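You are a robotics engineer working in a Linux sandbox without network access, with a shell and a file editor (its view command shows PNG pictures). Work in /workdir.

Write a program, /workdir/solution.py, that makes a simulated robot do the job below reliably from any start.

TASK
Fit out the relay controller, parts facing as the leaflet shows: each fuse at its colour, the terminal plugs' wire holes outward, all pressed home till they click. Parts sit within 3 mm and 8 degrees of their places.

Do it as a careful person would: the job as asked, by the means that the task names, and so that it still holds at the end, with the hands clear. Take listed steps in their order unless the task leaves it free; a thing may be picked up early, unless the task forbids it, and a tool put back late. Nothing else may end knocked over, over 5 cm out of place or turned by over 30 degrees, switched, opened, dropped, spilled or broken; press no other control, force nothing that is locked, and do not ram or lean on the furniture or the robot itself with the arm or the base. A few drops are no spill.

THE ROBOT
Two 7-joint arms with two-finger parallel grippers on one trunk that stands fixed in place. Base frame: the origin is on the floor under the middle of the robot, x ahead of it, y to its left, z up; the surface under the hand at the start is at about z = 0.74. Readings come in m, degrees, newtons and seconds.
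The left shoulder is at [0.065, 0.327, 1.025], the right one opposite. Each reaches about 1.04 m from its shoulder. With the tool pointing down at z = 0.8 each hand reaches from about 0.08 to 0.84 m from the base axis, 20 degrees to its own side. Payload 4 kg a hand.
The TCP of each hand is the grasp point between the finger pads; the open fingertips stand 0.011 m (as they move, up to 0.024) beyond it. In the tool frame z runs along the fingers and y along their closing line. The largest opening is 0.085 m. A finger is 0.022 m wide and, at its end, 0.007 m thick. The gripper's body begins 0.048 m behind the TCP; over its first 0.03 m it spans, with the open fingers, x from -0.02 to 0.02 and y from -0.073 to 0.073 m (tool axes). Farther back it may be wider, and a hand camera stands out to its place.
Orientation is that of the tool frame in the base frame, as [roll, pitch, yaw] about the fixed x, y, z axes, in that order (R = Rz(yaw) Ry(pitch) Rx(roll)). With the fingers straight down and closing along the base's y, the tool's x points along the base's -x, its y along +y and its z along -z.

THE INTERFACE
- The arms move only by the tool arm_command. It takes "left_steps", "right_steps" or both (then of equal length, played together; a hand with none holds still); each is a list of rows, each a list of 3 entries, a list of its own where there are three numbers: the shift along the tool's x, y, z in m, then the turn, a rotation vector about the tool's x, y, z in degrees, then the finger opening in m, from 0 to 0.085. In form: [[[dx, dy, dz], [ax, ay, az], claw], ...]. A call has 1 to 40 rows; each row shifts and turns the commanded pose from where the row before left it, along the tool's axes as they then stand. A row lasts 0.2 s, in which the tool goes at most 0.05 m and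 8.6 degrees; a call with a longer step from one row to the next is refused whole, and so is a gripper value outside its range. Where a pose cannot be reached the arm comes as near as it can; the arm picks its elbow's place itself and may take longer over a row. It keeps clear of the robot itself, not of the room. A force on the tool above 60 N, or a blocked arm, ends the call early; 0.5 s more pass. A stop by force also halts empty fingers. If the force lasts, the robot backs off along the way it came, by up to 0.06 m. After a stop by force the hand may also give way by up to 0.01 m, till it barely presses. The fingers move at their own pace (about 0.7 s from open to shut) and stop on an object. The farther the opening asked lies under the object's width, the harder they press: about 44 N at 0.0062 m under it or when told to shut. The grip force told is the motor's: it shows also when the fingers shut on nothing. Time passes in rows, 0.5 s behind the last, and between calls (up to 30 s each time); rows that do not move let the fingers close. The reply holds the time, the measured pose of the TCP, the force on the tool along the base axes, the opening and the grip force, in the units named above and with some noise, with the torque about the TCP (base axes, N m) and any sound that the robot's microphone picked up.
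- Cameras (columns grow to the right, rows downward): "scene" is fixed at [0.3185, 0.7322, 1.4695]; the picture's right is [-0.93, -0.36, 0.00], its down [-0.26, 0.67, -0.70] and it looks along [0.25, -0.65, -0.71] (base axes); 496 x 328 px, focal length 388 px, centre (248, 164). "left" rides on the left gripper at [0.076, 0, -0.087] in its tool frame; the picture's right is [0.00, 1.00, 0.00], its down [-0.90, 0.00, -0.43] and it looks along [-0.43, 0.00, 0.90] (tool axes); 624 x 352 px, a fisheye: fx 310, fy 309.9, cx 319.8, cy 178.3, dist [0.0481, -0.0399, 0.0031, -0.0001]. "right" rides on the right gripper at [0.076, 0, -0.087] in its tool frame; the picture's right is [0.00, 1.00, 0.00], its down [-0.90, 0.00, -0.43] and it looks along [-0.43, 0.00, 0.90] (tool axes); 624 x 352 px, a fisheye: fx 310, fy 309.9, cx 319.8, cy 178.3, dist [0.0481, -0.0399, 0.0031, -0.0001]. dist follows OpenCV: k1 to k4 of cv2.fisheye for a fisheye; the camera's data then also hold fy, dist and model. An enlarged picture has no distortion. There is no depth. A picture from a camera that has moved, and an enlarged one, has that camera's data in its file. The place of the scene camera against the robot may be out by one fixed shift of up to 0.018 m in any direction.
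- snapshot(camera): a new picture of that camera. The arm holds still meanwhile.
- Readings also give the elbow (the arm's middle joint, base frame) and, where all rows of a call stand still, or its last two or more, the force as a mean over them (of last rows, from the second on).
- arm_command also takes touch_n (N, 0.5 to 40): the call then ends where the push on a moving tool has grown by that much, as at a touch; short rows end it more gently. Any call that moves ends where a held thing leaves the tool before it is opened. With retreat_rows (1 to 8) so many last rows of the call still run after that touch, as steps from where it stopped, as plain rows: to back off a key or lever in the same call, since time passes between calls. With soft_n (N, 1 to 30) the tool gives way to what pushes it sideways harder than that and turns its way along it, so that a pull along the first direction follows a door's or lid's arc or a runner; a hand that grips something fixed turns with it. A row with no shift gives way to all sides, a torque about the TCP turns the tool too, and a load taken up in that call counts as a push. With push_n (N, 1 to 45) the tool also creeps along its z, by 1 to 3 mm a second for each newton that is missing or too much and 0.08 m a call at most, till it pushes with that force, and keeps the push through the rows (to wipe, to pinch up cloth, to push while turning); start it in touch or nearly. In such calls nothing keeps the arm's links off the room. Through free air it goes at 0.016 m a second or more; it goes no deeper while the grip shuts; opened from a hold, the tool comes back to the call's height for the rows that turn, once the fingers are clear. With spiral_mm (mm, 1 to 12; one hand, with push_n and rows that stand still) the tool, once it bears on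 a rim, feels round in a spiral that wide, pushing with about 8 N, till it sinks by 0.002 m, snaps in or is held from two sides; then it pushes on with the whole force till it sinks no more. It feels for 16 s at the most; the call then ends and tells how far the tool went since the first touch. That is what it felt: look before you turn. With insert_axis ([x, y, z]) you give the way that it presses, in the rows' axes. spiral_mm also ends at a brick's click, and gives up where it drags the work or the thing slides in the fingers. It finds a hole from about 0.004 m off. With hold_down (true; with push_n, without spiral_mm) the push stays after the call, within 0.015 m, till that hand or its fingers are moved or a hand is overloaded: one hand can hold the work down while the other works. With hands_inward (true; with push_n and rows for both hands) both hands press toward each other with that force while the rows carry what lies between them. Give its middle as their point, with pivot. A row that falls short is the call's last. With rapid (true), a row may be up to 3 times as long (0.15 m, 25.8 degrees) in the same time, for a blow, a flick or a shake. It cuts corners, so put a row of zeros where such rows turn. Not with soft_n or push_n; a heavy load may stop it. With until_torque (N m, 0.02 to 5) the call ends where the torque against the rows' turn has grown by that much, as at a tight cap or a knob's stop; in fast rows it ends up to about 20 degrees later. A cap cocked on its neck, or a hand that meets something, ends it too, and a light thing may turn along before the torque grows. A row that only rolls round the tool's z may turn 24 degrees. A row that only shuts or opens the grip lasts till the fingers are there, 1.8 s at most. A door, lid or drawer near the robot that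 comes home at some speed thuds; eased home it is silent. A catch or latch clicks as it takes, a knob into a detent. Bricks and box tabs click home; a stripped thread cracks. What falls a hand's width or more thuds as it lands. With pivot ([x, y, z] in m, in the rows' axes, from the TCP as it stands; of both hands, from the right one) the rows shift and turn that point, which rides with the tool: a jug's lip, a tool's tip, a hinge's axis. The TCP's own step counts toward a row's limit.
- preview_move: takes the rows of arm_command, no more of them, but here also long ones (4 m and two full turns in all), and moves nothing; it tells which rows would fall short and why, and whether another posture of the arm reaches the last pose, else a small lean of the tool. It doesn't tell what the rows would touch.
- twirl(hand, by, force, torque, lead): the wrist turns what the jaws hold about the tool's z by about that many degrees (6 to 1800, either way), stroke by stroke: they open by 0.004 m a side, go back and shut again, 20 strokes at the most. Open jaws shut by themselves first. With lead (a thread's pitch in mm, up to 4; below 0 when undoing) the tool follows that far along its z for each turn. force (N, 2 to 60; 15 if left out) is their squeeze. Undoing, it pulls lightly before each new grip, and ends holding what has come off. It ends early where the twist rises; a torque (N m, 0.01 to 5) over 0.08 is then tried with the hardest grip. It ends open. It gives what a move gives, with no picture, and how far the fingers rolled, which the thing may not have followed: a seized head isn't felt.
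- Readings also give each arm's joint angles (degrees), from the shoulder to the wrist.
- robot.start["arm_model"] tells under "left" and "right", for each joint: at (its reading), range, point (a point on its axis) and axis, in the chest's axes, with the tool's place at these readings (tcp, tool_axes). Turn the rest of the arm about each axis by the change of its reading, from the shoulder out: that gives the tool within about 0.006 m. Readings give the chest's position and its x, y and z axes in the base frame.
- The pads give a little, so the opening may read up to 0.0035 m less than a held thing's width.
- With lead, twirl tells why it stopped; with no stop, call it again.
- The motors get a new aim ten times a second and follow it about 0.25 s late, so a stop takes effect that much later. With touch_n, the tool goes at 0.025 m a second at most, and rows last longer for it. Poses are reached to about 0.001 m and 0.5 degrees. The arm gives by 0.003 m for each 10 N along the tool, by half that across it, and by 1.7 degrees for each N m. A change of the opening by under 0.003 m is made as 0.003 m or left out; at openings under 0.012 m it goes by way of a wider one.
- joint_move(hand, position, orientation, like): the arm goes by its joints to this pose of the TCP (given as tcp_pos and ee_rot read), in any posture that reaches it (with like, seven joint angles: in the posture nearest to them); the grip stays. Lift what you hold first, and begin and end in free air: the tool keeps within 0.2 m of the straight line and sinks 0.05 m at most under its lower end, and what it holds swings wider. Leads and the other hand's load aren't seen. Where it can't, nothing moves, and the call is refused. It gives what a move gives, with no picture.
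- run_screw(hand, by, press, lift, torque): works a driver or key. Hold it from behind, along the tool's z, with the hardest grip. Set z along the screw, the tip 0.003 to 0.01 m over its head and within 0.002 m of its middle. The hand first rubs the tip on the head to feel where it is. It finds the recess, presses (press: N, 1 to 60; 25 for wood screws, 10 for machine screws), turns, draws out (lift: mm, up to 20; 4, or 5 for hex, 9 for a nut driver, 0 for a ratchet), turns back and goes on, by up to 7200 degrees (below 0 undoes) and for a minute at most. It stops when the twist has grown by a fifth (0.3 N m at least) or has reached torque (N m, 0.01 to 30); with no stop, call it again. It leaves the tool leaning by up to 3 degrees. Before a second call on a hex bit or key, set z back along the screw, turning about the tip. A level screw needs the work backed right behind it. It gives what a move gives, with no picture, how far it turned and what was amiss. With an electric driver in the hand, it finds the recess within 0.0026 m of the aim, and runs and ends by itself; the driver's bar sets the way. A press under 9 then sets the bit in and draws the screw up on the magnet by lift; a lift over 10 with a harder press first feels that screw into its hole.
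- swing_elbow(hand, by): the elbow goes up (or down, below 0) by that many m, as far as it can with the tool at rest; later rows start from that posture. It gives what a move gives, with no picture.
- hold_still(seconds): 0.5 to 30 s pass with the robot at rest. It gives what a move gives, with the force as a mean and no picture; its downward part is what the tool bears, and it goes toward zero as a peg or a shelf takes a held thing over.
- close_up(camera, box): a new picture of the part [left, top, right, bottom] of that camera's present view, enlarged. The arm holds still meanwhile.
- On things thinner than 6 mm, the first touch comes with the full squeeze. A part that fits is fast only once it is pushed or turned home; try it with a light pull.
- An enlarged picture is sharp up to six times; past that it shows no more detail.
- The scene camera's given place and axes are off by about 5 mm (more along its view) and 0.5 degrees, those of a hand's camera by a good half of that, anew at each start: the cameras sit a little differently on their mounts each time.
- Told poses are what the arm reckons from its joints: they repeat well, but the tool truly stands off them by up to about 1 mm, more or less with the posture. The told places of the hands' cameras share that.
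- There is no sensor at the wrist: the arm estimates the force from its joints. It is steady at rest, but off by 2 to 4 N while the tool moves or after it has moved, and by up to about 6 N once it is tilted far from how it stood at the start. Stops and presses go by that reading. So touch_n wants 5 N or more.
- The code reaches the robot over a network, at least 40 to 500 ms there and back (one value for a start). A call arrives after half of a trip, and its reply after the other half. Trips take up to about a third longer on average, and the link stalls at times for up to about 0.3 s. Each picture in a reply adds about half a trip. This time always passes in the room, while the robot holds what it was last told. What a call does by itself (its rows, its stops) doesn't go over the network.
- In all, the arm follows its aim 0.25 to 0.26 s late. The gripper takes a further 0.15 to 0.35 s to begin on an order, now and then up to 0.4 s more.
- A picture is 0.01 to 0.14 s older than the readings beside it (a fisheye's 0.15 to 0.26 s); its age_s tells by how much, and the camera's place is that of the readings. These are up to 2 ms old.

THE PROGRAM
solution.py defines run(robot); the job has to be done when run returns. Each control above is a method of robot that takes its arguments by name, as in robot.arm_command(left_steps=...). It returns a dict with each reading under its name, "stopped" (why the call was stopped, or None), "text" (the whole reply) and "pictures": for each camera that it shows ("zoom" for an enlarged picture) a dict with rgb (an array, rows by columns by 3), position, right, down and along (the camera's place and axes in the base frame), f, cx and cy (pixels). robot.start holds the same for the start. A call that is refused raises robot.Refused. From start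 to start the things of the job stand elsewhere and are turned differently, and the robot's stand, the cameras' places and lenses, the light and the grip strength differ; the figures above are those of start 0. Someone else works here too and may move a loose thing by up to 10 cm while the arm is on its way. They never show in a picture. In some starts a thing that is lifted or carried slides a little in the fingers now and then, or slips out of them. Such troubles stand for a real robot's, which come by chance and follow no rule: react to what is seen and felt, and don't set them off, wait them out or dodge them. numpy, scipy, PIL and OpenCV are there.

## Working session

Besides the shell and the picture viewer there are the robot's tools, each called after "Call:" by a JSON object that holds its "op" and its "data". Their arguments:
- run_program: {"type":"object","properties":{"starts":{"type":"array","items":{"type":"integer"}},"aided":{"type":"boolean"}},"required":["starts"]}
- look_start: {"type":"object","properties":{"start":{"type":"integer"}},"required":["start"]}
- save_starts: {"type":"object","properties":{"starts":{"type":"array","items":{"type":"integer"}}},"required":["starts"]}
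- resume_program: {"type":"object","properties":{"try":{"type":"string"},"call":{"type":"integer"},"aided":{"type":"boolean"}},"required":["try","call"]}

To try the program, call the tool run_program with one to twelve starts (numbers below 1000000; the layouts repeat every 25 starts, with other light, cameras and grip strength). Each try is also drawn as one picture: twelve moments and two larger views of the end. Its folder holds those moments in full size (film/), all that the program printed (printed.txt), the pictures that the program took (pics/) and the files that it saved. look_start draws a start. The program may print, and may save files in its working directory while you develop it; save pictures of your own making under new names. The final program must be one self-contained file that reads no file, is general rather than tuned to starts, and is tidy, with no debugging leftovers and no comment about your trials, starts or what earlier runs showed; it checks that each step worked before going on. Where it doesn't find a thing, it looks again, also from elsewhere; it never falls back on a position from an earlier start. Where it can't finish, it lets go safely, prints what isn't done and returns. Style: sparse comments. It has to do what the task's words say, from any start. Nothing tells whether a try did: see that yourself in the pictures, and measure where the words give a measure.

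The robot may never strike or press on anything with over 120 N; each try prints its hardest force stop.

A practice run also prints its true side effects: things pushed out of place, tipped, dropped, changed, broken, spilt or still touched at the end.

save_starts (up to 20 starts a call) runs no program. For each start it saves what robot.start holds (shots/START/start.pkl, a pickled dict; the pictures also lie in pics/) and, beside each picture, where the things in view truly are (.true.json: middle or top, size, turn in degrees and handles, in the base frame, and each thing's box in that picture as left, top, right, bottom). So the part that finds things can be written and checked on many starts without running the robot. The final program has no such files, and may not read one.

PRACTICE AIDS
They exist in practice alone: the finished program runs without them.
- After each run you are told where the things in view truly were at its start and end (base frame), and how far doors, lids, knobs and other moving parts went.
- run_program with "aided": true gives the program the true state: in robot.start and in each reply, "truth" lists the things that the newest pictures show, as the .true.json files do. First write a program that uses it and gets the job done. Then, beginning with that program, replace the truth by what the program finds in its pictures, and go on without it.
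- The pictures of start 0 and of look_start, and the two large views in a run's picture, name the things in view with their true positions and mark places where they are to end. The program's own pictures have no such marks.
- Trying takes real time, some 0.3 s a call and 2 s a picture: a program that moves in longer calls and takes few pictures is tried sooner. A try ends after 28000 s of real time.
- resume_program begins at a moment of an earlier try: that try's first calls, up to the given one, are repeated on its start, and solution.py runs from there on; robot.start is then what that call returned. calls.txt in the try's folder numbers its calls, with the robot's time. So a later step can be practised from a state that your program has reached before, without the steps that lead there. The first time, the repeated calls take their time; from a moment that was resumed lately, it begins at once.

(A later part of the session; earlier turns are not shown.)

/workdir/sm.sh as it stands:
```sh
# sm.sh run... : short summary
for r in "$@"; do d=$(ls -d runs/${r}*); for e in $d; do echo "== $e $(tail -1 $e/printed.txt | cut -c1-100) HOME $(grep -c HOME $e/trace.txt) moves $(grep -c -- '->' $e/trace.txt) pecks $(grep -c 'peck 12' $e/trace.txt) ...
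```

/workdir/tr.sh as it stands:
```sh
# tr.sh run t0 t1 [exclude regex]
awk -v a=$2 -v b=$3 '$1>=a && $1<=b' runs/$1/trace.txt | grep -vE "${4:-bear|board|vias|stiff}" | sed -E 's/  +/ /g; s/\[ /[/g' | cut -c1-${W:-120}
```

```bash
cd /workdir && for r in 022_start10 023_start10 028_start19 029_start19 030_start10 031_start10; do echo "== $r"; cut -c1-210 runs/$r/printed.txt | tail -14; done; cat xb.py; cat x4.py x5.py | head -60
```

```text
== 022_start10
('+x', 10, False) [0.1 0.1 0. ] [-0.4, 1.5, 1.3] 28.0 ([0.641, -0.02, 0.754], -168.0, 1)
('+x', 20, False) [0.2 0.1 0.1] [0.2, 3.8, 0.4] 28.0 ([0.641, -0.02, 0.754], -168.0, 1)
('+y', 10, False) [0.2 0.1 0. ] [-0.5, -0.8, 1.2] 28.0 ([0.641, -0.02, 0.754], -168.0, 1)
('+y', 20, False) [ 0.3  0.4 -0.1] [-5.6, -13.7, 3.9] 28.0 ([0.641, -0.02, 0.754], -168.0, 1)
('-y', 10, False) [ 0.2  0.3 -0.1] [-0.5, -0.5, 0.5] 28.0 ([0.641, -0.02, 0.754], -167.0, 1)
('-y', 20, False) [ 0.  -0.1 -0.1] [3.7, 15.5, -0.4] 28.0 ([0.641, -0.02, 0.754], -167.0, 1)
('up', 10, False) [-0.1 -0.1 -0.1] [1.0, 3.0, 0.1] 28.0 ([0.641, -0.02, 0.754], -168.0, 1)
('up', 20, False) [ 0.  -0.2 -0.1] [-1.1, 2.1, 0.4] 28.0 ([0.641, -0.02, 0.754], -168.0, 1)
up32 [ 0.1 -0.1  0.1] [0.3, 2.2, 0.2] 28.0 ([0.641, -0.02, 0.754], -168.0, 1)
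== 023_start10
('z', 6) [-0.4 -0.2 -0.1] [ 0.4 -0.1  3.4] [-0.5, 2.5, -0.1] [-0.29, 0.16, 1.41] 29.1 ([0.641, -0.02, 0.754], -168.0, 1)
('z', -6) [ 0.6 -0.1  0. ] [-0.   0.  -3.2] [-1.2, 1.3, 0.0] [0.16, 0.11, -1.51] 29.1 ([0.641, -0.02, 0.754], -168.0, 1)
('x', 5) [ 1.2 -1.5  0.7] [4.3 0.6 0.1] [3.0, 2.7, -0.7] [-0.82, -0.17, -0.11] 28.0 ([0.641, -0.02, 0.754], -168.0, 1)
('x', -5) [ 0.7  1.6 -0.1] [-3.8  0.4 -0.1] [2.6, 0.3, 0.6] [0.42, -0.21, 0.3] 28.0 ([0.641, -0.02, 0.754], -168.0, 1)
('y', 10) [-2.4 -0.3 -0.8] [-0.3  9.9 -0.1] [3.7, 1.5, -0.4] [-0.08, 0.08, -0.09] 28.0 ([0.641, -0.02, 0.754], -168.0, 1)
('y', -10) [3.8 0.9 1. ] [ 0.2 -9.3  0. ] [1.0, 1.8, 3.3] [-0.42, -0.61, 0.07] 28.0 ([0.641, -0.02, 0.754], -168.0, 1)
back [0.6 0.1 0.2] [ 0.1 -0.3  0.2] [5.5, 1.7, 0.3] [0.0, 0.39, 0.02] 28.0 ([0.641, -0.02, 0.754], -168.0, 1)
('up', 0.02) [0.6 0.  0.3] [ 0.2 -0.4  0.1] [12.9, 7.1, -16.8] [-0.02, -0.27, -0.09] 28.0 ([0.641, -0.02, 0.754], -168.0, 1)
('up', 0.03) [0.7 0.  0.4] [ 0.1 -0.7  0.2] [19.1, 10.6, -20.4] [0.29, -0.4, -0.07] 28.0 ([0.641, -0.02, 0.754], -168.0, 1)
== 028_start19
gripped [0. 0. 0.] [-1.3, 1.2, 0.5] 5.1 ([0.639, -0.082, 0.759], -116.0, 0) None
10 [-0.1  0.1  0. ] [-3.5, 0.5, -10.5] 5.1 ([0.639, -0.082, 0.759], -116.0, 0) None
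20 [0.1 0.1 0.1] [-4.4, -0.1, -14.8] 5.1 ([0.639, -0.082, 0.759], -116.0, 0) None
30 [0.  0.2 0.1] [-4.9, 0.5, -14.8] 5.1 ([0.639, -0.082, 0.759], -116.0, 0) None
40 [0.2 0.3 0.2] [-6.3, -0.4, -14.0] 5.1 ([0.639, -0.082, 0.759], -116.0, 0) None
50 [0.4 0.3 0.3] [-4.1, 0.0, 0.2] 5.1 ([0.639, -0.082, 0.759], -116.0, 0) stopped in row 4 (right hand): the arm was blocked; the commanded pose is now the measured one
58 [0.5 0.4 0.6] [-4.0, -0.4, -0.4] 5.1 ([0.639, -0.082, 0.759], -116.0, 0) stopped in row 16 (right hand): the arm was blocked; the commanded pose is now the measured one
held [0.8 0.4 0.7] [-4.1, -0.5, -0.5] 5.1 ([0.639, -0.082, 0.759], -116.0, 0) None
== 029_start19
('pull', 20, {}) [ 0.5 -0.5 20.1] [-0.2, 0.5, -0.4] [-0.09, 0.06, -0.09] 0.0 23.3 stopped in row 13 (right hand): the held thing left the tool; the commanded pose is now th ([0.639, -0.082, 0.759], -116.0, 0)
    time: 60.0 left_tcp_pos: [0.3002, 0.4698, 1.0201] left_ee_rot: [180.0, -0.1, 179.9] left_force: [-1.4, -1.9, 2.5] left_mean force: [-0.84, -1.92, 2.0] left_ft_torque: [0.31, -0.26, -0.06] left_gripper
('pull', 30, {}) [  0.7  -0.3 100.8] [0.2, 1.5, -0.7] [-0.37, 0.11, -0.07] 0.0 22.3 None ([0.639, -0.082, 0.759], -116.0, 0)
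    time: 64.8 left_tcp_pos: [0.3002, 0.4698, 1.0201] left_ee_rot: [180.0, -0.1, 179.9] left_force: [-1.2, -1.8, 2.3] left_mean force: [-1.21, -1.87, 2.43] left_ft_torque: [0.29, -0.25, -0.08] left_grippe
('pull', 45, {}) [  1.2  -0.4 181.2] [-1.3, 0.5, -1.4] [-0.13, -0.22, -0.13] 0.0 22.2 None ([0.639, -0.082, 0.759], -116.0, 0)
    time: 69.5 left_tcp_pos: [0.3002, 0.4698, 1.0201] left_ee_rot: [180.0, -0.1, 179.9] left_force: [-1.2, -1.8, 2.5] left_mean force: [-1.26, -1.87, 2.41] left_ft_torque: [0.3, -0.24, -0.07] left_gripper
back [-0.5 -0.4  8.4] [-7.2, -2.7, 15.2] [-0.41, 0.06, -0.28] 0.0 17.7 None ([0.639, -0.082, 0.759], -116.0, 0)
jerk [-0.1  0.2 49.4] [0.8, 1.4, -1.1] [-0.3, 0.18, -0.22] 0.0 22.5 None ([0.639, -0.082, 0.759], -116.0, 0)
back [1.  0.3 8.3] [-4.4, -1.7, 12.3] [-0.17, -0.21, -0.18] 0.0 18.0 None ([0.639, -0.082, 0.759], -116.0, 0)
rapid [-0.2  0.1 99.9] [0.5, 1.3, -0.9] [-0.15, -0.11, -0.08] 0.0 22.8 None ([0.639, -0.082, 0.759], -116.0, 0)
== 030_start10
load [0.5 0.1 0. ] [ 0.3 -0.3  3.5] [-5.5, 1.0, 1.0] [-0.16, 0.12, 1.28] 29.1 ([0.641, -0.02, 0.754], -168.0, 1)
0 [ 1.4 -1.4  0. ] [-0.1 -0.2  5.5] [-5.8, -1.7, 3.3] [0.37, 0.08, 0.17] 28.5 ([0.641, -0.021, 0.754], -172.0, 2)
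1 [ 1.4 -1.8 -1. ] [-0.  -0.2  5.8] [-4.1, -0.7, 2.5] [0.12, 0.2, -0.24] 28.0 ([0.641, -0.021, 0.754], -173.0, 2)
2 [ 1.5 -1.9 -1.4] [-0.  -0.2  5.9] [-4.0, 2.2, -1.0] [-0.28, 0.01, -0.03] 28.0 ([0.642, -0.021, 0.754], -173.0, 2)
3 [ 1.7 -1.9 -1.5] [-0.  -0.2  5.9] [-4.1, 1.2, 0.7] [-0.59, 0.03, 0.2] 28.0 ([0.642, -0.021, 0.754], -173.0, 2)
side [ 3.9 -1.5 -1.3] [-0.3 -4.2  5.6] [-34.5, 2.4, 11.0] [-0.13, 0.38, 0.01] 28.0 ([0.642, -0.021, 0.754], -173.0, 2)
up [ 5.  -1.6 -0.9] [-0.4 -6.4  5.8] [-1.3, 3.4, 0.3] [-0.37, -0.21, 0.2] 28.0 ([0.642, -0.021, 0.754], -174.0, 2)
== 031_start10
side 125 [2.5 0.7 0. ] [-0.3 -4.8 -0.5] [-33.3, 1.4, 11.6] 28.0 ([0.641, -0.02, 0.754], -168.0, 2)
0 156 [ 5.3  1.  -1. ] [-0.2 -5.5 -0.4] [-33.6, 2.4, 11.0] 28.0 ([0.642, -0.02, 0.754], -168.0, 2)
1 187 [ 7.9  1.2 -2.3] [-0.1 -5.2 -0.3] [-33.0, 1.5, 9.8] 28.0 ([0.643, -0.02, 0.753], -168.0, 4)
2 218 [23.5  4.2 -9.4] [ 0.1 -3.8 -0.4] [-32.7, 1.4, 0.2] 27.5 ([0.644, -0.02, 0.753], -168.0, 5)
3 250 [50.9 -0.4  0.2] [0. 0. 0.] [-0.1, 0.3, 0.1] 0.0 ([0.644, -0.02, 0.752], -168.0, 1)
4 281 [50.9 -0.4  0.2] [0. 0. 0.] [-0.2, 0.2, -0.1] 0.0 ([0.644, -0.02, 0.752], -168.0, 1)
5 312 [50.9 -0.4  0.2] [0. 0. 0.] [-0.1, 0.2, -0.2] 0.0 ([0.644, -0.02, 0.752], -168.0, 1)
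6 343 [50.9 -0.4  0.3] [0. 0. 0.] [-0.1, 0.4, 0.0] 0.0 ([0.644, -0.02, 0.752], -168.0, 1)
7 374 [50.9 -0.4  0.2] [0. 0. 0.] [-0.1, 0.3, 0.0] 0.0 ([0.644, -0.02, 0.752], -168.0, 1)
def trace(*w): pass
def bare(robot,side,claw=0.0):
    link=Link(robot); arm=Arm.__new__(Arm); arm.link=link; arm.side=side; arm.claw=claw; arm.held=None; arm.bearing=False; arm.aim=arm.pose
    arm.kin=type('K',(),{'shoulder':vec(0.065,0.327*(1 if side=='left' else -1),1.025)})
    def tr(name):
        r=link('close_up',camera=side,box=[200,100,440,340]); t=[t for t in r['truth'] if name in t['name'] and 'holder' not in t['name']]
        return t and (t[0]['centre'],t[0]['yaw'],t[0]['tilt'])
    return link,arm,tr
def run(robot):
    link,arm,tr=bare(robot,'left',0.0283); T0=arm.pose
    def show(w,t=False): print(w,((arm.pose[:3,3]-T0[:3,3])/MM).round(1),link.readings['left_force'],round(arm.opening*1000,1),link.readings['left_finger_force'],tr('blue fuse') if t else '')
    arm.line(shifted(T0,-0.008*EZ),step=1.5*MM,touch_n=5); show('touch'); z=arm.pose[2,3]-T0[2,3]
    for up,under in ((0.9,2),(0.9,3),(1.4,2),(0.5,2),(0.5,4),(0.9,6),(1.9,2)):
        arm.line(shifted(T0,(z+up*MM)*EZ),step=2*MM); arm.grip(0.0189-under*MM); arm.play([([0,0,0],[0,0,0])]); show(('grip',up,under))
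        P=arm.pose; arm.line(shifted(P,0.02*EZ),step=5*MM); show(' lifted',True)
        if arm.opening<0.017: break
        arm.line(shifted(P,0.3*MM*EZ),step=4*MM); arm.grip(0.0283); show(' released',True)
def run(robot):
    side='right' if robot.start['right_gripper_width']<0.02 else 'left'; name='yellow fuse' if side=='right' else 'blue fuse'
    link,arm,tr=bare(robot,side); T0=arm.pose
    c=vec(0.5679,-0.0043,0.7905) if side=='right' else vec(0.6295,-0.1135,0.7915)
    def peck(dx,dy,forces,look=False):
        arm.line(shifted(arm.pose,(c[2]-arm.pose[2,3])*EZ),step=5*MM)
        A=pose(T0[:3,:3],c+vec(dx,dy,0)*MM); arm.line(A); arm.line(shifted(A,-0.015*EZ),step=1.5*MM,touch_n=6); touch=arm.pose; out=[]
        for f in forces:
            arm.bear(f,touch); out.append(f"{f}:{arm.pose[2,3]/MM-780:.1f}({link.readings[side+'_force'][2]:.0f})"+('CLICK' if link.clicks else ''))
            if look: out.append(str(tr(name)))
            if link.clicks: break
        print(((arm.pose[:2,3]-c[:2])/MM).round(1),f"t {touch[2,3]/MM-780:.1f}",*out); arm.relax()
    for dx,dy in ((3,0),(1.5,0),(0.7,0),(0,0),(-0.7,0),(-1.5,0),(-3,0),(0,1),(0,2),(0,-1),(0,-2)): peck(dx,dy,(5,11,11))
    peck(0,0,(5,11,13,15,17,19,21,23,25,27),True)
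```

Call:
{"op": "run_program", "data": {"starts": [104,105,108,115,116,123,124], "aided": true}}

```text
start 104: the program ran to its end; ended at 1221 s after 682 calls; force stops 0; side effects: none; picture: runs/044_start104/film.png
truly, at the start (base frame, m): red fuse middle [0.63, 0.231, 0.754], turned -90.0 degrees; blue fuse middle [0.5, 0.409, 0.742], turned 75.0 degrees; yellow fuse middle [0.728, -0.001, 0.742], turned -105.0 degrees; green fuse middle [0.657, 0.214, 0.742], turned 67.0 degrees; green terminal plug middle [0.382, 0.224, 0.746], turned 102.0 degrees; green terminal plug middle [0.555, 0.279, 0.756], turned -90.0 degrees; green terminal plug middle [0.481, 0.183, 0.746], turned -106.0 degrees; green terminal plug middle [0.555, 0.183, 0.756], turned -90.0 degrees; blue display module middle [0.492, 0.01, 0.749], turned 121.0 degrees; purple control module middle [0.541, -0.392, 0.749], turned -23.0 degrees; red radio module middle [0.744, -0.207, 0.754], turned -49.0 degrees; white knob middle [0.812, -0.293, 0.748], turned -140.0 degrees; orange relay middle [0.678, 0.318, 0.75], turned 99.0 degrees; orange relay middle [0.734, 0.255, 0.765], turned -89.0 degrees; orange relay middle [0.735, 0.207, 0.765], turned -89.0 degrees; orange relay middle [0.673, 0.153, 0.75], turned -48.0 degrees
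truly, at the end (base frame, m): red fuse middle [0.6, 0.078, 0.764], turned -90.0 degrees; blue fuse middle [0.6, 0.037, 0.764], turned 90.0 degrees; yellow fuse middle [0.6, -0.004, 0.764], turned 90.0 degrees; green fuse middle [0.6, -0.045, 0.764], turned 90.0 degrees; green terminal plug middle [0.556, -0.004, 0.766], turned -90.0 degrees; green terminal plug middle [0.556, 0.037, 0.766], turned -90.0 degrees; green terminal plug middle [0.556, -0.045, 0.766], turned -90.0 degrees; green terminal plug middle [0.556, 0.078, 0.766], turned -90.0 degrees; blue display module middle [0.656, -0.106, 0.764], turned -90.0 degrees; purple control module middle [0.608, -0.106, 0.764], turned -90.0 degrees; red radio module middle [0.56, -0.088, 0.769], turned -90.0 degrees; white knob middle [0.56, -0.128, 0.77], turned -104.0 degrees; orange relay middle [0.648, -0.045, 0.775], turned 90.0 degrees; orange relay middle [0.648, 0.078, 0.775], turned -90.0 degrees; orange relay middle [0.648, 0.037, 0.775], turned -90.0 degrees; orange relay middle [0.648, -0.004, 0.775], turned 90.0 degrees
All parts are fitted.

start 105: the program ran to its end; ended at 1358 s after 706 calls; force stops 0; side effects: none; picture: runs/044_start105/film.png
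truly, at the start (base frame, m): red fuse middle [0.605, 0.178, 0.742], turned 91.0 degrees; blue fuse middle [0.627, 0.383, 0.742], turned -64.0 degrees; yellow fuse middle [0.578, 0.146, 0.742], turned 0.0 degrees; green fuse middle [0.58, 0.279, 0.754], turned -90.0 degrees; green terminal plug middle [0.391, 0.36, 0.746], turned -63.0 degrees; green terminal plug middle [0.541, 0.287, 0.746], turned 5.0 degrees; green terminal plug middle [0.33, 0.192, 0.746], turned -92.0 degrees; green terminal plug middle [0.403, 0.099, 0.746], turned -28.0 degrees; blue display module middle [0.431, -0.265, 0.749], turned 63.0 degrees; purple control module middle [0.463, -0.391, 0.749], turned -113.0 degrees; red radio module middle [0.428, -0.119, 0.754], turned -49.0 degrees; white knob middle [0.393, -0.011, 0.748], turned 5.0 degrees; orange relay middle [0.572, 0.437, 0.75], turned 52.0 degrees; orange relay middle [0.678, 0.281, 0.765], turned -82.0 degrees; orange relay middle [0.685, 0.234, 0.765], turned -82.0 degrees; orange relay middle [0.72, 0.149, 0.75], turned 28.0 degrees
truly, at the end (base frame, m): red fuse middle [0.55, 0.078, 0.764], turned 90.0 degrees; blue fuse middle [0.55, 0.037, 0.764], turned 90.0 degrees; yellow fuse middle [0.55, -0.004, 0.764], turned 90.0 degrees; green fuse middle [0.55, -0.045, 0.764], turned -90.0 degrees; green terminal plug middle [0.506, 0.037, 0.766], turned -90.0 degrees; green terminal plug middle [0.506, -0.045, 0.766], turned -90.0 degrees; green terminal plug middle [0.506, 0.078, 0.766], turned -90.0 degrees; green terminal plug middle [0.506, -0.004, 0.766], turned -90.0 degrees; blue display module middle [0.606, -0.106, 0.764], turned -90.0 degrees; purple control module middle [0.558, -0.106, 0.764], turned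 -90.0 degrees; red radio module middle [0.51, -0.088, 0.769], turned -90.0 degrees; white knob middle [0.51, -0.128, 0.77], turned 22.0 degrees; orange relay middle [0.598, -0.004, 0.775], turned 90.0 degrees; orange relay middle [0.598, 0.078, 0.775], turned -90.0 degrees; orange relay middle [0.598, 0.037, 0.775], turned -90.0 degrees; orange relay middle [0.598, -0.045, 0.775], turned 90.0 degrees
All parts are fitted.

start 108: the program ran to its end; ended at 1270 s after 707 calls; force stops 0; side effects: none; picture: runs/044_start108/film.png
truly, at the start (base frame, m): red fuse middle [0.58, 0.231, 0.754], turned -90.0 degrees; blue fuse middle [0.58, 0.327, 0.754], turned -90.0 degrees; yellow fuse middle [0.434, 0.052, 0.742], turned 159.0 degrees; green fuse middle [0.606, 0.268, 0.742], turned 104.0 degrees; green terminal plug middle [0.56, 0.382, 0.746], turned 94.0 degrees; green terminal plug middle [0.355, 0.19, 0.746], turned 95.0 degrees; green terminal plug middle [0.432, 0.167, 0.746], turned 9.0 degrees; green terminal plug middle [0.465, 0.109, 0.746], turned 84.0 degrees; blue display module middle [0.695, -0.009, 0.749], turned -167.0 degrees; purple control module middle [0.698, -0.178, 0.749], turned -41.0 degrees; red radio module middle [0.529, -0.232, 0.754], turned 135.0 degrees; white knob middle [0.405, -0.244, 0.748], turned 168.0 degrees; orange relay middle [0.732, 0.387, 0.75], turned 114.0 degrees; orange relay middle [0.786, 0.246, 0.75], turned -92.0 degrees; orange relay middle [0.62, 0.228, 0.75], turned -3.0 degrees; orange relay middle [0.692, 0.087, 0.75], turned 163.0 degrees
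truly, at the end (base frame, m): red fuse middle [0.55, 0.078, 0.764], turned -90.0 degrees; blue fuse middle [0.55, 0.037, 0.764], turned -90.0 degrees; yellow fuse middle [0.55, -0.004, 0.764], turned 90.0 degrees; green fuse middle [0.55, -0.045, 0.764], turned 90.0 degrees; green terminal plug middle [0.506, -0.045, 0.766], turned -90.0 degrees; green terminal plug middle [0.506, 0.078, 0.766], turned -90.0 degrees; green terminal plug middle [0.506, 0.037, 0.766], turned -90.0 degrees; green terminal plug middle [0.506, -0.004, 0.766], turned -90.0 degrees; blue display module middle [0.606, -0.106, 0.764], turned -90.0 degrees; purple control module middle [0.558, -0.106, 0.764], turned -90.0 degrees; red radio module middle [0.51, -0.088, 0.769], turned -90.0 degrees; white knob middle [0.51, -0.128, 0.77], turned 152.0 degrees; orange relay middle [0.598, -0.004, 0.775], turned 90.0 degrees; orange relay middle [0.598, -0.045, 0.775], turned -90.0 degrees; orange relay middle [0.598, 0.078, 0.775], turned -90.0 degrees; orange relay middle [0.598, 0.037, 0.775], turned -90.0 degrees
All parts are fitted.

start 115: the program ran to its end; ended at 1483 s after 769 calls; force stops 0; side effects: none; picture: runs/044_start115/film.png
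truly, at the start (base frame, m): red fuse middle [0.433, 0.115, 0.742], turned -56.0 degrees; blue fuse middle [0.51, 0.403, 0.742], turned -25.0 degrees; yellow fuse middle [0.599, 0.083, 0.742], turned 108.0 degrees; green fuse middle [0.621, 0.233, 0.742], turned -120.0 degrees; green terminal plug middle [0.537, 0.345, 0.746], turned 149.0 degrees; green terminal plug middle [0.505, 0.229, 0.756], turned -90.0 degrees; green terminal plug middle [0.415, 0.19, 0.746], turned 141.0 degrees; green terminal plug middle [0.42, -0.023, 0.746], turned 77.0 degrees; blue display module middle [0.694, -0.215, 0.749], turned -51.0 degrees; purple control module middle [0.357, -0.367, 0.749], turned -70.0 degrees; red radio module middle [0.336, -0.109, 0.754], turned -147.0 degrees; white knob middle [0.681, -0.046, 0.748], turned -160.0 degrees; orange relay middle [0.647, 0.376, 0.75], turned 41.0 degrees; orange relay middle [0.665, 0.229, 0.765], turned -90.0 degrees; orange relay middle [0.722, 0.175, 0.75], turned 103.0 degrees; orange relay middle [0.702, 0.02, 0.75], turned 5.0 degrees
truly, at the end (base frame, m): red fuse middle [0.55, 0.028, 0.764], turned -90.0 degrees; blue fuse middle [0.55, -0.013, 0.764], turned 90.0 degrees; yellow fuse middle [0.55, -0.054, 0.764], turned 90.0 degrees; green fuse middle [0.55, -0.095, 0.764], turned 90.0 degrees; green terminal plug middle [0.506, -0.095, 0.766], turned -90.0 degrees; green terminal plug middle [0.506, 0.028, 0.766], turned -90.0 degrees; green terminal plug middle [0.506, -0.013, 0.766], turned -90.0 degrees; green terminal plug middle [0.506, -0.054, 0.766], turned -90.0 degrees; blue display module middle [0.606, -0.156, 0.764], turned -90.0 degrees; purple control module middle [0.558, -0.156, 0.764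], turned -90.0 degrees; red radio module middle [0.51, -0.138, 0.769], turned -90.0 degrees; white knob middle [0.51, -0.178, 0.77], turned -176.0 degrees; orange relay middle [0.598, -0.013, 0.775], turned -90.0 degrees; orange relay middle [0.598, 0.028, 0.775], turned -90.0 degrees; orange relay middle [0.598, -0.095, 0.775], turned 90.0 degrees; orange relay middle [0.598, -0.055, 0.775], turned -90.0 degrees
All parts are fitted.

start 116: the program ran to its end; ended at 1248 s after 684 calls; force stops 0; side effects: none; picture: runs/044_start116/film.png
truly, at the start (base frame, m): red fuse middle [0.634, 0.036, 0.754], turned -91.0 degrees; blue fuse middle [0.498, 0.135, 0.742], turned 177.0 degrees; yellow fuse middle [0.633, -0.012, 0.754], turned -91.0 degrees; green fuse middle [0.466, 0.061, 0.742], turned 37.0 degrees; green terminal plug middle [0.472, 0.1, 0.746], turned -51.0 degrees; green terminal plug middle [0.555, 0.079, 0.756], turned -90.0 degrees; green terminal plug middle [0.506, -0.063, 0.746], turned -155.0 degrees; green terminal plug middle [0.456, -0.032, 0.746], turned 152.0 degrees; blue display module middle [0.539, -0.556, 0.749], turned -177.0 degrees; purple control module middle [0.441, -0.233, 0.749], turned 157.0 degrees; red radio module middle [0.569, -0.429, 0.754], turned 148.0 degrees; white knob middle [0.675, -0.675, 0.748], turned -95.0 degrees; orange relay middle [0.854, 0.123, 0.75], turned -17.0 degrees; orange relay middle [0.703, 0.088, 0.765], turned -90.0 degrees; orange relay middle [0.703, 0.04, 0.765], turned -90.0 degrees; orange relay middle [0.72, -0.08, 0.75], turned 92.0 degrees
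truly, at the end (base frame, m): red fuse middle [0.6, -0.122, 0.764], turned -90.0 degrees; blue fuse middle [0.6, -0.163, 0.764], turned 90.0 degrees; yellow fuse middle [0.6, -0.204, 0.764], turned -90.0 degrees; green fuse middle [0.6, -0.245, 0.764], turned -90.0 degrees; green terminal plug middle [0.556, -0.204, 0.766], turned -90.0 degrees; green terminal plug middle [0.556, -0.122, 0.766], turned -90.0 degrees; green terminal plug middle [0.556, -0.245, 0.766], turned -90.0 degrees; green terminal plug middle [0.556, -0.163, 0.766], turned -90.0 degrees; blue display module middle [0.656, -0.306, 0.764], turned -90.0 degrees; purple control module middle [0.608, -0.306, 0.764], turned -90.0 degrees; red radio module middle [0.56, -0.288, 0.769], turned -90.0 degrees; white knob middle [0.56, -0.328, 0.77], turned -109.0 degrees; orange relay middle [0.648, -0.245, 0.775], turned -90.0 degrees; orange relay middle [0.648, -0.163, 0.775], turned -90.0 degrees; orange relay middle [0.648, -0.122, 0.775], turned 90.0 degrees; orange relay middle [0.648, -0.204, 0.775], turned 90.0 degrees
All parts are fitted.

start 123: the program ran to its end; ended at 1410 s after 789 calls; force stops 0; side effects: none; picture: runs/044_start123/film.png
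truly, at the start (base frame, m): red fuse middle [0.672, 0.223, 0.742], turned -97.0 degrees; blue fuse middle [0.521, 0.434, 0.742], turned -113.0 degrees; yellow fuse middle [0.607, 0.15, 0.742], turned -126.0 degrees; green fuse middle [0.605, 0.249, 0.742], turned -10.0 degrees; green terminal plug middle [0.457, 0.356, 0.746], turned 150.0 degrees; green terminal plug middle [0.49, 0.291, 0.746], turned -90.0 degrees; green terminal plug middle [0.401, 0.24, 0.746], turned -113.0 degrees; green terminal plug middle [0.474, 0.049, 0.746], turned -99.0 degrees; blue display module middle [0.481, -0.282, 0.749], turned -177.0 degrees; purple control module middle [0.751, -0.447, 0.749], turned -52.0 degrees; red radio module middle [0.47, -0.371, 0.754], turned 57.0 degrees; white knob middle [0.463, -0.016, 0.748], turned 4.0 degrees; orange relay middle [0.686, 0.388, 0.75], turned 80.0 degrees; orange relay middle [0.835, 0.176, 0.75], turned -48.0 degrees; orange relay middle [0.714, 0.213, 0.765], turned -91.0 degrees; orange relay middle [0.713, 0.165, 0.765], turned -91.0 degrees
truly, at the end (base frame, m): red fuse middle [0.6, 0.078, 0.764], turned 90.0 degrees; blue fuse middle [0.6, 0.037, 0.764], turned 90.0 degrees; yellow fuse middle [0.6, -0.004, 0.764], turned 90.0 degrees; green fuse middle [0.6, -0.045, 0.764], turned 90.0 degrees; green terminal plug middle [0.556, 0.037, 0.766], turned -89.0 degrees; green terminal plug middle [0.556, -0.045, 0.766], turned -90.0 degrees; green terminal plug middle [0.556, 0.078, 0.766], turned -90.0 degrees; green terminal plug middle [0.556, -0.004, 0.766], turned -90.0 degrees; blue display module middle [0.656, -0.106, 0.764], turned -90.0 degrees; purple control module middle [0.608, -0.106, 0.764],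 turned -90.0 degrees; red radio module middle [0.56, -0.088, 0.769], turned -90.0 degrees; white knob middle [0.56, -0.128, 0.77], turned -93.0 degrees; orange relay middle [0.648, -0.045, 0.775], turned -90.0 degrees; orange relay middle [0.648, -0.004, 0.775], turned -90.0 degrees; orange relay middle [0.648, 0.038, 0.775], turned -90.0 degrees; orange relay middle [0.648, 0.078, 0.775], turned -90.0 degrees
All parts are fitted.

start 124: the program ran to its end; ended at 2269 s after 1193 calls; force stops 0; side effects: none; picture: runs/044_start124/film.png
truly, at the start (base frame, m): red fuse middle [0.63, 0.131, 0.754], turned -90.0 degrees; blue fuse middle [0.631, 0.262, 0.742], turned 95.0 degrees; yellow fuse middle [0.63, 0.083, 0.754], turned -90.0 degrees; green fuse middle [0.669, 0.174, 0.742], turned -122.0 degrees; green terminal plug middle [0.594, 0.352, 0.746], turned 89.0 degrees; green terminal plug middle [0.512, 0.176, 0.746], turned -75.0 degrees; green terminal plug middle [0.504, 0.017, 0.746], turned -93.0 degrees; green terminal plug middle [0.574, 0.046, 0.746], turned -76.0 degrees; blue display module middle [0.708, -0.297, 0.749], turned 123.0 degrees; purple control module middle [0.446, -0.255, 0.749], turned 102.0 degrees; red radio module middle [0.535, -0.313, 0.754], turned -123.0 degrees; white knob middle [0.509, -0.369, 0.748], turned -19.0 degrees; orange relay middle [0.721, 0.299, 0.75], turned -15.0 degrees; orange relay middle [0.862, 0.206, 0.75], turned 169.0 degrees; orange relay middle [0.906, 0.102, 0.75], turned 87.0 degrees; orange relay middle [0.82, 0.093, 0.75], turned 28.0 degrees
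truly, at the end (base frame, m): red fuse middle [0.6, -0.022, 0.764], turned -90.0 degrees; blue fuse middle [0.6, -0.063, 0.764], turned 90.0 degrees; yellow fuse middle [0.6, -0.104, 0.764], turned -90.0 degrees; green fuse middle [0.6, -0.145, 0.764], turned 90.0 degrees; green terminal plug middle [0.556, -0.145, 0.766], turned -90.0 degrees; green terminal plug middle [0.556, -0.063, 0.766], turned -90.0 degrees; green terminal plug middle [0.556, -0.022, 0.766], turned -90.0 degrees; green terminal plug middle [0.556, -0.104, 0.766], turned -90.0 degrees; blue display module middle [0.656, -0.206, 0.764], turned -90.0 degrees; purple control module middle [0.608, -0.206, 0.764], turned -90.0 degrees; red radio module middle [0.56, -0.188, 0.769], turned -90.0 degrees; white knob middle [0.56, -0.228, 0.77], turned -67.0 degrees; orange relay middle [0.648, -0.022, 0.775], turned 90.0 degrees; orange relay middle [0.648, -0.104, 0.775], turned 90.0 degrees; orange relay middle [0.906, 0.102, 0.75], turned 87.0 degrees; orange relay middle [0.648, -0.064, 0.775], turned -90.0 degrees
Not fitted: relay
```

```bash
cd /workdir; bash sm.sh 044 | awk '!/NO WAY/ || !s[$2$3$4$5]++' | cut -c1-110
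```

```text
== runs/044_start104 All parts are fitted. HOME 16 moves 22 pecks 16 end 1214.2 
 230.0 REFUSED joint_move it found no way there; nothing moved
 620.7 TROUBLE Slipped the part left the fingers
 717.4  other plan (0.0067740264047808744, 148.5361474451765)
== runs/044_start105 All parts are fitted. HOME 16 moves 21 pecks 16 end 1350.1 
 227.7 REFUSED joint_move it found no way there; nothing moved
 261.9  started 4.09 1.16
 330.8 REFUSED joint_move it found no way there; nothing moved
 368.4  started 3.73 1.68
== runs/044_start108 All parts are fitted. HOME 16 moves 22 pecks 16 end 1264.5 
 336.8 TROUBLE Trouble the fingers did not close on the green fuse
 345.3 gone green fuse [0.36 0.1  0.74] -0.9252523
== runs/044_start115 All parts are fitted. HOME 16 moves 25 pecks 16 end 1474.5 
 256.0 TROUBLE Slipped the part left the fingers
 303.5 TROUBLE Trouble the yellow fuse does not come away
 341.9 TROUBLE Trouble the fingers did not close on the yellow fuse
 358.0 gone yellow fuse [0.61 0.1  0.74] -0.95369506
 451.5 REFUSED joint_move it found no way there; nothing moved
 484.7  started 3.25 1.18
 791.0 TROUBLE Slipped the part left the fingers
1104.2 TROUBLE Slipped the part left the fingers
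== runs/044_start116 All parts are fitted. HOME 16 moves 22 pecks 16 end 1239.6 
 514.1 REFUSED joint_move it found no way there; nothing moved
 515.9 REFUSED joint_move it found no way there; nothing moved
 517.8 REFUSED joint_move it found no way there; nothing moved
 576.0 TROUBLE Slipped the part left the fingers
 820.5 TROUBLE Slipped the part left the fingers
1080.0 REFUSED joint_move it found no way there; nothing moved
1157.0 TROUBLE Slipped the part left the fingers
== runs/044_start123 All parts are fitted. HOME 16 moves 29 pecks 18 end 1403.5 
 110.7 TROUBLE Trouble the fingers did not close on the red fuse
 125.0 gone red fuse [0.67 0.22 0.74] -0.95092964
 147.2 REFUSED joint_move it found no way there; nothing moved
 278.7 REFUSED joint_move it found no way there; nothing moved
 281.4 REFUSED joint_move it found no way there; nothing moved
 345.8 green fuse -> shove left [  0. 108.   0.] -3.99
 379.2  shoved [  1.35 108.95   0.58] [  0. 108.   0.] [ 0.  -0.5  0.9]
 440.8  other plan (0.010457606733283378, 32.62249371901011)
1145.5 TROUBLE Trouble the hand did not get there
1151.9 TROUBLE Trouble out of reach
1154.2 TROUBLE Trouble out of reach
1156.6 relay -> shove left [ -6.   -10.39   0.  ] -3.34
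1190.7  shoved [ -5.22 -10.75   0.17] [ -6.   -10.39   0.  ] [0.3 1.3 1.2]
== runs/044_start124 Not fitted: relay HOME 15 moves 41 pecks 29 end 2263.2 
 117.7 blue fuse -> shove left [  6.   -10.39   0.  ] 2.91
 143.6  shoved [ 6.83 -9.82  1.83] [  6.   -10.39   0.  ] [-0.5  1.7  2.7]
 187.5 TROUBLE Trouble the fingers did not close on the blue fuse
 193.1 gone yellow fuse [0.63 0.08 0.75] -0.25351787
 229.8 TROUBLE Trouble the fingers did not close on the blue fuse
 275.0 TROUBLE Trouble the fingers did not close on the blue fuse
 283.2 gone blue fuse [0.62 0.26 0.76] -0.72629607
 320.9 TROUBLE Trouble the fingers did not close on the blue fuse
 334.4 gone blue fuse [0.64 0.26 0.76] -0.24301146
 361.7 TROUBLE Trouble the fingers did not close on the blue fuse
 384.0  other plan (0.017651062612241888, 175.69345459947354)
 402.6  other plan (0.012130463170482945, 175.00956629157778)
 423.3 blue fuse -> shove left [ 8.49 -8.49  0.  ] -3.09
 436.3  other plan (0.04580026156392157, 0.0005660422693117919)
 436.3 blue fuse -> shove left [-8.49  8.49  0.  ] -3.34
 455.2  other plan (0.033201966800989385, 174.8114845141024)
 461.1 blue fuse -> shove left [21.21 21.21  0.  ] 2.05
 470.5  other plan (0.03877800797093594, 0.0007118916001426107)
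 470.5 blue fuse -> shove left [-8.49  8.49  0.  ] -3.34
 503.6  shoved [-8.76  8.94 -0.03] [-8.49  8.49  0.  ] [ 0.2  0.1 -2.3]
 540.7 TROUBLE Trouble the blue fuse is not where it was
 602.3 TROUBLE Trouble the blue fuse is not where it was
 667.6 TROUBLE Trouble the fingers did not close on the blue fuse
 688.0 gone blue fuse [0.62 0.26 0.76] -0.7016212
 723.8 TROUBLE Trouble the fingers did not close on the blue fuse
 745.4  other plan (0.01804936786227674, 179.30080214416026)
 767.8  other plan (0.01956742974271122, 178.29476855664558)
 891.3 TROUBLE Trouble the part does not enter its socket
 926.7  other plan (0.023654571659698552, 57.96294117698461)
 948.0 REFUSED joint_move it found no way there; nothing moved
1083.1  started 2.88 1.15
1931.8 relay NO WAY [0.91 0.1  0.75] tilt 90
2027.8 SURVEY 6 2 missing []
2213.8 SURVEY 6 1 missing []
```

View /workdir/runs/044_start124/film.png

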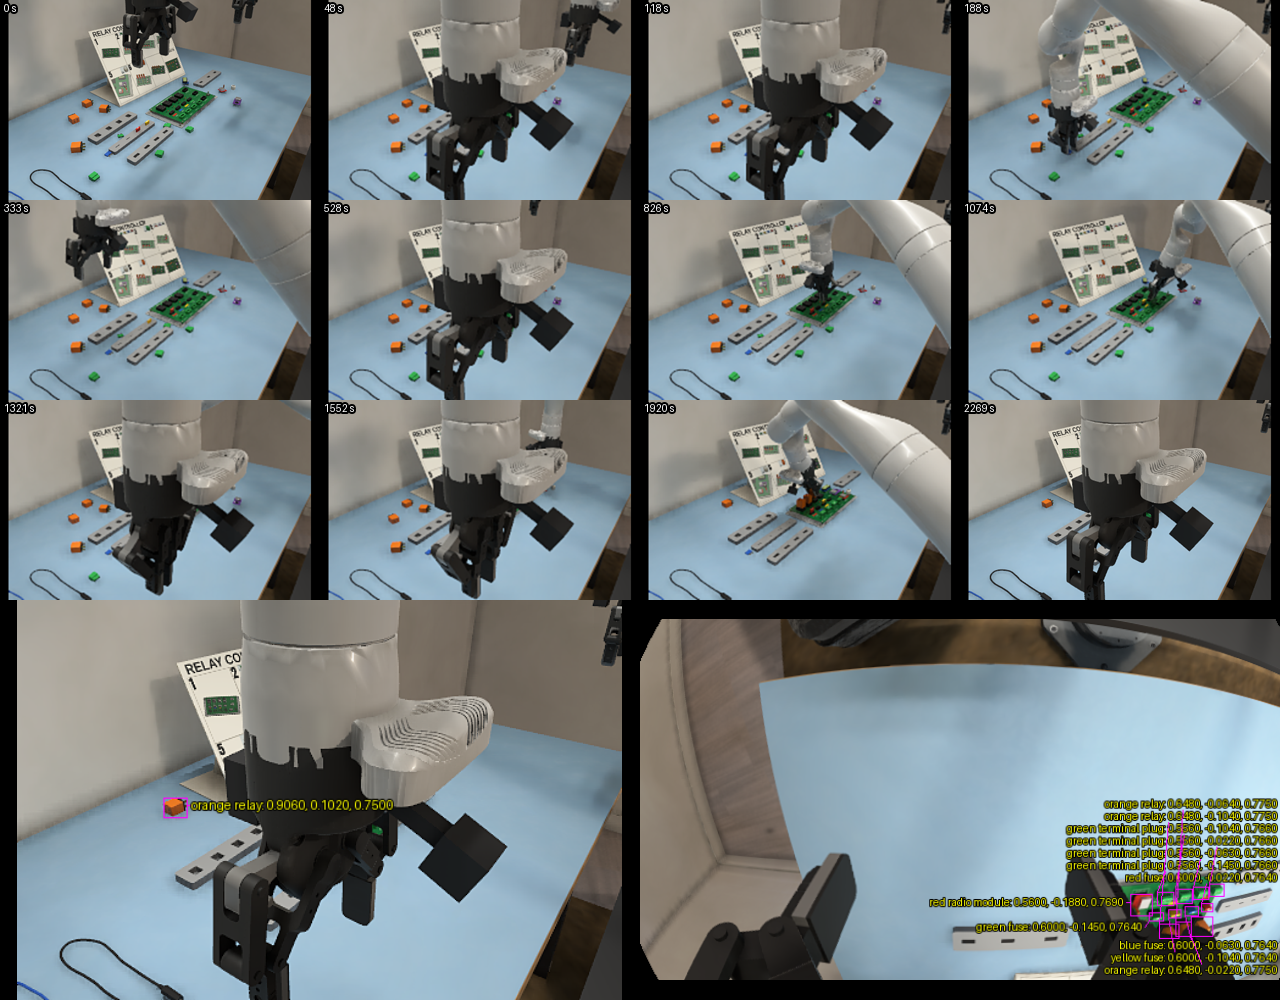

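```bash
cd /workdir && grep "found blue" runs/044_start124/trace.txt | head -3; W=140 bash tr.sh 044_start124 110 900 'bear|stiff|peck|search' | head -90
```

```text
  49.1    found blue fuse [0.63 0.26 0.74] err [0.4 0.3 0.6] tilt 88/87 yaw -86/95.0
 283.2    found blue fuse [0.63 0.26 0.75] err [-2.2  0.8 12.1] tilt 87/87 yaw 94/94.0
 334.4    found blue fuse [0.63 0.26 0.75] err [-1.7  0.7 12.1] tilt 87/87 yaw -86/94.0
 117.7 blue fuse -> shove left [6. -10.39 0. ] 2.91
 129.2 locate 1.61 0.49 0.15 err [0.2 0.8 0.6] tilt 88/87 yaw -85/95.0
 134.2 locate 1.61 0.16 0.12 err [0.2 0.6 0.6] tilt 88/87 yaw -85/95.0
 143.6 shoved [6.83 -9.82 1.83] [6. -10.39 0. ] [-0.5 1.7 2.7]
 148.3 locate 1.14 13.0 6.07 err [4.6 1.7 12.7] tilt 82/87 yaw -85/96.0
 149.8 blue fuse -> table 87 left [0.64 0.26 0.75] tilt 82 lean 8>3 w 19 cost 10.5 shallow 
 164.3 locate 1.07 9.47 5.82 err [-3.9 -2.4 12.1] tilt 88/87 yaw 94/96.0
 169.6 locate 0.96 1.81 1.24 err [-4.5 -0.7 12.1] tilt 88/87 yaw -85/96.0
 169.6 locate again 1.01 err [-4.5 -0.7 12.1] tilt 88/87 yaw -85/96.0
 186.1 gripped 0.0 of 19.1 [-0.5 -0.02 -3.26] [-0.4 0.5 -0.8] 34.9
 187.5 TROUBLE Trouble the fingers did not close on the blue fuse
 193.1 gone yellow fuse [0.63 0.08 0.75] -0.25351787
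 193.1 found yellow fuse [0.63 0.07 0.76] err [0.1 0.6 7.6] tilt 69/0 yaw -117/-91.0
 193.1 blue fuse -> table 87 left [0.63 0.25 0.75] tilt 88 lean 32>33 w 19 cost 13.2 
 210.2 locate 1.29 4.02 1.64 err [-0.5 -1.1 12.1] tilt 87/87 yaw -86/94.0
 215.6 locate 0.96 0.61 2.43 err [-0.4 -0.5 12.1] tilt 87/87 yaw -84/94.0
 215.6 locate again 1.01 err [-0.4 -0.5 12.1] tilt 87/87 yaw -84/94.0
 228.5 gripped 0.0 of 19.1 [-0.09 -0.12 -0.49] [-0.2 1.7 -1.2] 34.2
 229.8 TROUBLE Trouble the fingers did not close on the blue fuse
 247.0 blue fuse -> table 87 left [0.63 0.26 0.75] tilt 87 lean 33>33 w 19 cost 13.2 
 254.5 locate 1.16 7.87 10.17 err [-8. -2.5 12.9] tilt 96/87 yaw -87/94.0
 259.8 locate 0.48 0.28 2.51 err [-7.9 -2.5 12.7] tilt 95/87 yaw -87/94.0
 259.8 locate again 1.04 err [-14.8 1.1 13.8] tilt 97/87 yaw -83/94.0
 273.8 gripped 0.0 of 19.1 [-0.65 0.2 0.09] [-1.1 1. -0.8] 34.2
 275.0 TROUBLE Trouble the fingers did not close on the blue fuse
 283.2 gone blue fuse [0.62 0.26 0.76] -0.72629607
 283.2 found blue fuse [0.63 0.26 0.75] err [-2.2 0.8 12.1] tilt 87/87 yaw 94/94.0
 283.2 blue fuse -> table 87 left [0.63 0.26 0.75] tilt 87 lean 3>3 w 19 cost 13.4 shallow 
 297.6 locate 1.25 5.17 0.71 err [2.8 2.2 12.1] tilt 87/87 yaw 93/94.0
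 303.6 locate 0.94 0.22 0.73 err [3. 2.2 12.1] tilt 88/87 yaw 92/94.0
 303.6 locate again 1.13 err [4.8 0.5 13.1] tilt 83/87 yaw 93/94.0
 319.7 gripped 0.0 of 19.1 [-0.21 0.31 -3.09] [-0.7 1.9 0.1] 34.6
 320.9 TROUBLE Trouble the fingers did not close on the blue fuse
 334.4 gone blue fuse [0.64 0.26 0.76] -0.24301146
 334.4 found blue fuse [0.63 0.26 0.75] err [-1.7 0.7 12.1] tilt 87/87 yaw -86/94.0
 334.4 blue fuse -> table 87 left [0.63 0.26 0.75] tilt 87 lean 3>3 w 19 cost 13.4 shallow 
 340.8 locate 1.22 2.93 1.28 err [-3.3 -1.8 12.1] tilt 87/87 yaw -87/94.0
 345.6 locate 0.93 0.63 2.83 err [-3.4 -1.1 12.1] tilt 87/87 yaw -84/94.0
 345.6 locate again 1.1 err [-5.8 -0.3 13.7] tilt 101/87 yaw -88/94.0
 360.3 gripped 0.0 of 19.1 [0.51 0.71 -4.38] [0.8 0.9 -2.4] 34.8
 361.7 TROUBLE Trouble the fingers did not close on the blue fuse
 374.1 blue fuse -> table 87 right [0.63 0.26 0.76] tilt 101 lean 40>53 w 19 cost 13.4 
 375.9 vias 1
 384.0 locate 1.23 3.98 24.32 err [-2. -0.9 12.7] tilt 81/87 yaw 95/94.0
 384.0 other plan (0.017651062612241888, 175.69345459947354)
 384.0 blue fuse -> table 87 right [0.63 0.26 0.75] tilt 81 lean 22>13 w 19 cost 14.9 shallow 
 402.6 locate 1.13 4.34 21.94 err [-5.2 -3.7 13.3] tilt 97/87 yaw -86/94.0
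 402.6 other plan (0.012130463170482945, 175.00956629157778)
 402.6 vias 1
 423.3 blue fuse -> shove left [8.49 -8.49 0. ] -3.09
 436.3 locate 1.27 9.47 10.62 err [2.4 1.7 12.1] tilt 87/87 yaw -87/94.0
 436.3 other plan (0.04580026156392157, 0.0005660422693117919)
 436.3 blue fuse -> shove left [-8.49 8.49 0. ] -3.34
 447.6 locate 1.25 2.25 0.79 err [4.5 0.7 12.1] tilt 87/87 yaw -86/94.0
 455.2 locate 1.0 1.15 0.38 err [4.3 1.8 12.1] tilt 87/87 yaw -86/94.0
 455.2 locate again 1.09 err [2.8 1.8 9.3] tilt 111/87 yaw 110/94.0
 455.2 other plan (0.033201966800989385, 174.8114845141024)
 461.1 blue fuse -> shove left [21.21 21.21 0. ] 2.05
 470.5 locate 1.15 3.56 49.15 err [3. 0.2 12.5] tilt 81/87 yaw -85/94.0
 470.5 other plan (0.03877800797093594, 0.0007118916001426107)
 470.5 blue fuse -> shove left [-8.49 8.49 0. ] -3.34
 483.9 locate 1.26 1.36 6.9 err [4.3 0.4 12.1] tilt 87/87 yaw -86/94.0
 489.8 locate 1.01 0.6 0.22 err [4.3 1. 12.1] tilt 87/87 yaw -86/94.0
 489.8 locate again 1.06 err [4.3 1. 12.1] tilt 87/87 yaw -86/94.0
 503.6 shoved [-8.76 8.94 -0.03] [-8.49 8.49 0. ] [0.2 0.1 -2.3]
 508.2 locate 1.04 9.47 5.31 err [3.9 2.8 12.4] tilt 83/87 yaw -87/94.0
 508.2 locate again 1.09 err [3.9 2.8 12.4] tilt 83/87 yaw -87/94.0
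 520.9 blue fuse -> table 87 right [0.64 0.26 0.75] tilt 83 lean 27>23 w 19 cost 12.8 
 520.9 vias 1
 535.8 locate 1.08 11.07 14.9 err [-5.9 -2.4 12.7] tilt 96/87 yaw -87/94.0
 540.7 locate 0.37 0.34 1.36 err [-6.1 -2.4 13. ] tilt 97/87 yaw -87/94.0
 540.7 locate again 0.42 err [-6.1 -2.4 13. ] tilt 97/87 yaw -87/94.0
 540.7 TROUBLE Trouble the blue fuse is not where it was
 544.5 vias 1
 558.1 vias 1
 574.6 found blue fuse [0.63 0.26 0.75] err [-2.6 0.8 12.1] tilt 87/87 yaw 94/94.0
 582.8 blue fuse -> table 87 right [0.63 0.26 0.75] tilt 87 lean 33>33 w 19 cost 13.6 
 582.8 vias 1
 597.3 locate 1.07 5.67 9.49 err [-7.2 -2.5 12.9] tilt 96/87 yaw -88/94.0
 602.3 locate 0.43 0.02 0.27 err [-7.2 -2.5 12.9] tilt 96/87 yaw 92/94.0
 602.3 locate again 0.48 err [-7.2 -2.5 12.9] tilt 96/87 yaw 92/94.0
 602.3 TROUBLE Trouble the blue fuse is not where it was
 606.4 vias 1
 625.4 found blue fuse [0.63 0.26 0.75] err [-2.7 0.5 12.1] tilt 87/87 yaw -86/94.0
 633.8 blue fuse -> table 87 right [0.63 0.26 0.75] tilt 87 lean 33>33 w 19 cost 13.5 
 633.8 vias 1
 648.3 locate 1.06 5.65 9.09 err [-7.4 -2.5 12.8] tilt 95/87 yaw -88/94.0
 653.6 locate 0.44 0.02 0.15 err [-7.4 -2.5 12.8] tilt 95/87 yaw -87/94.0
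 653.6 locate again 1.08 err [-13.4 -0.1 13. ] tilt 96/87 yaw 92/94.0
 666.2 gripped 0.0 of 19.1 [-0.11 0.38 0.45] [0.8 -1.5 -0.7] 34.4
```

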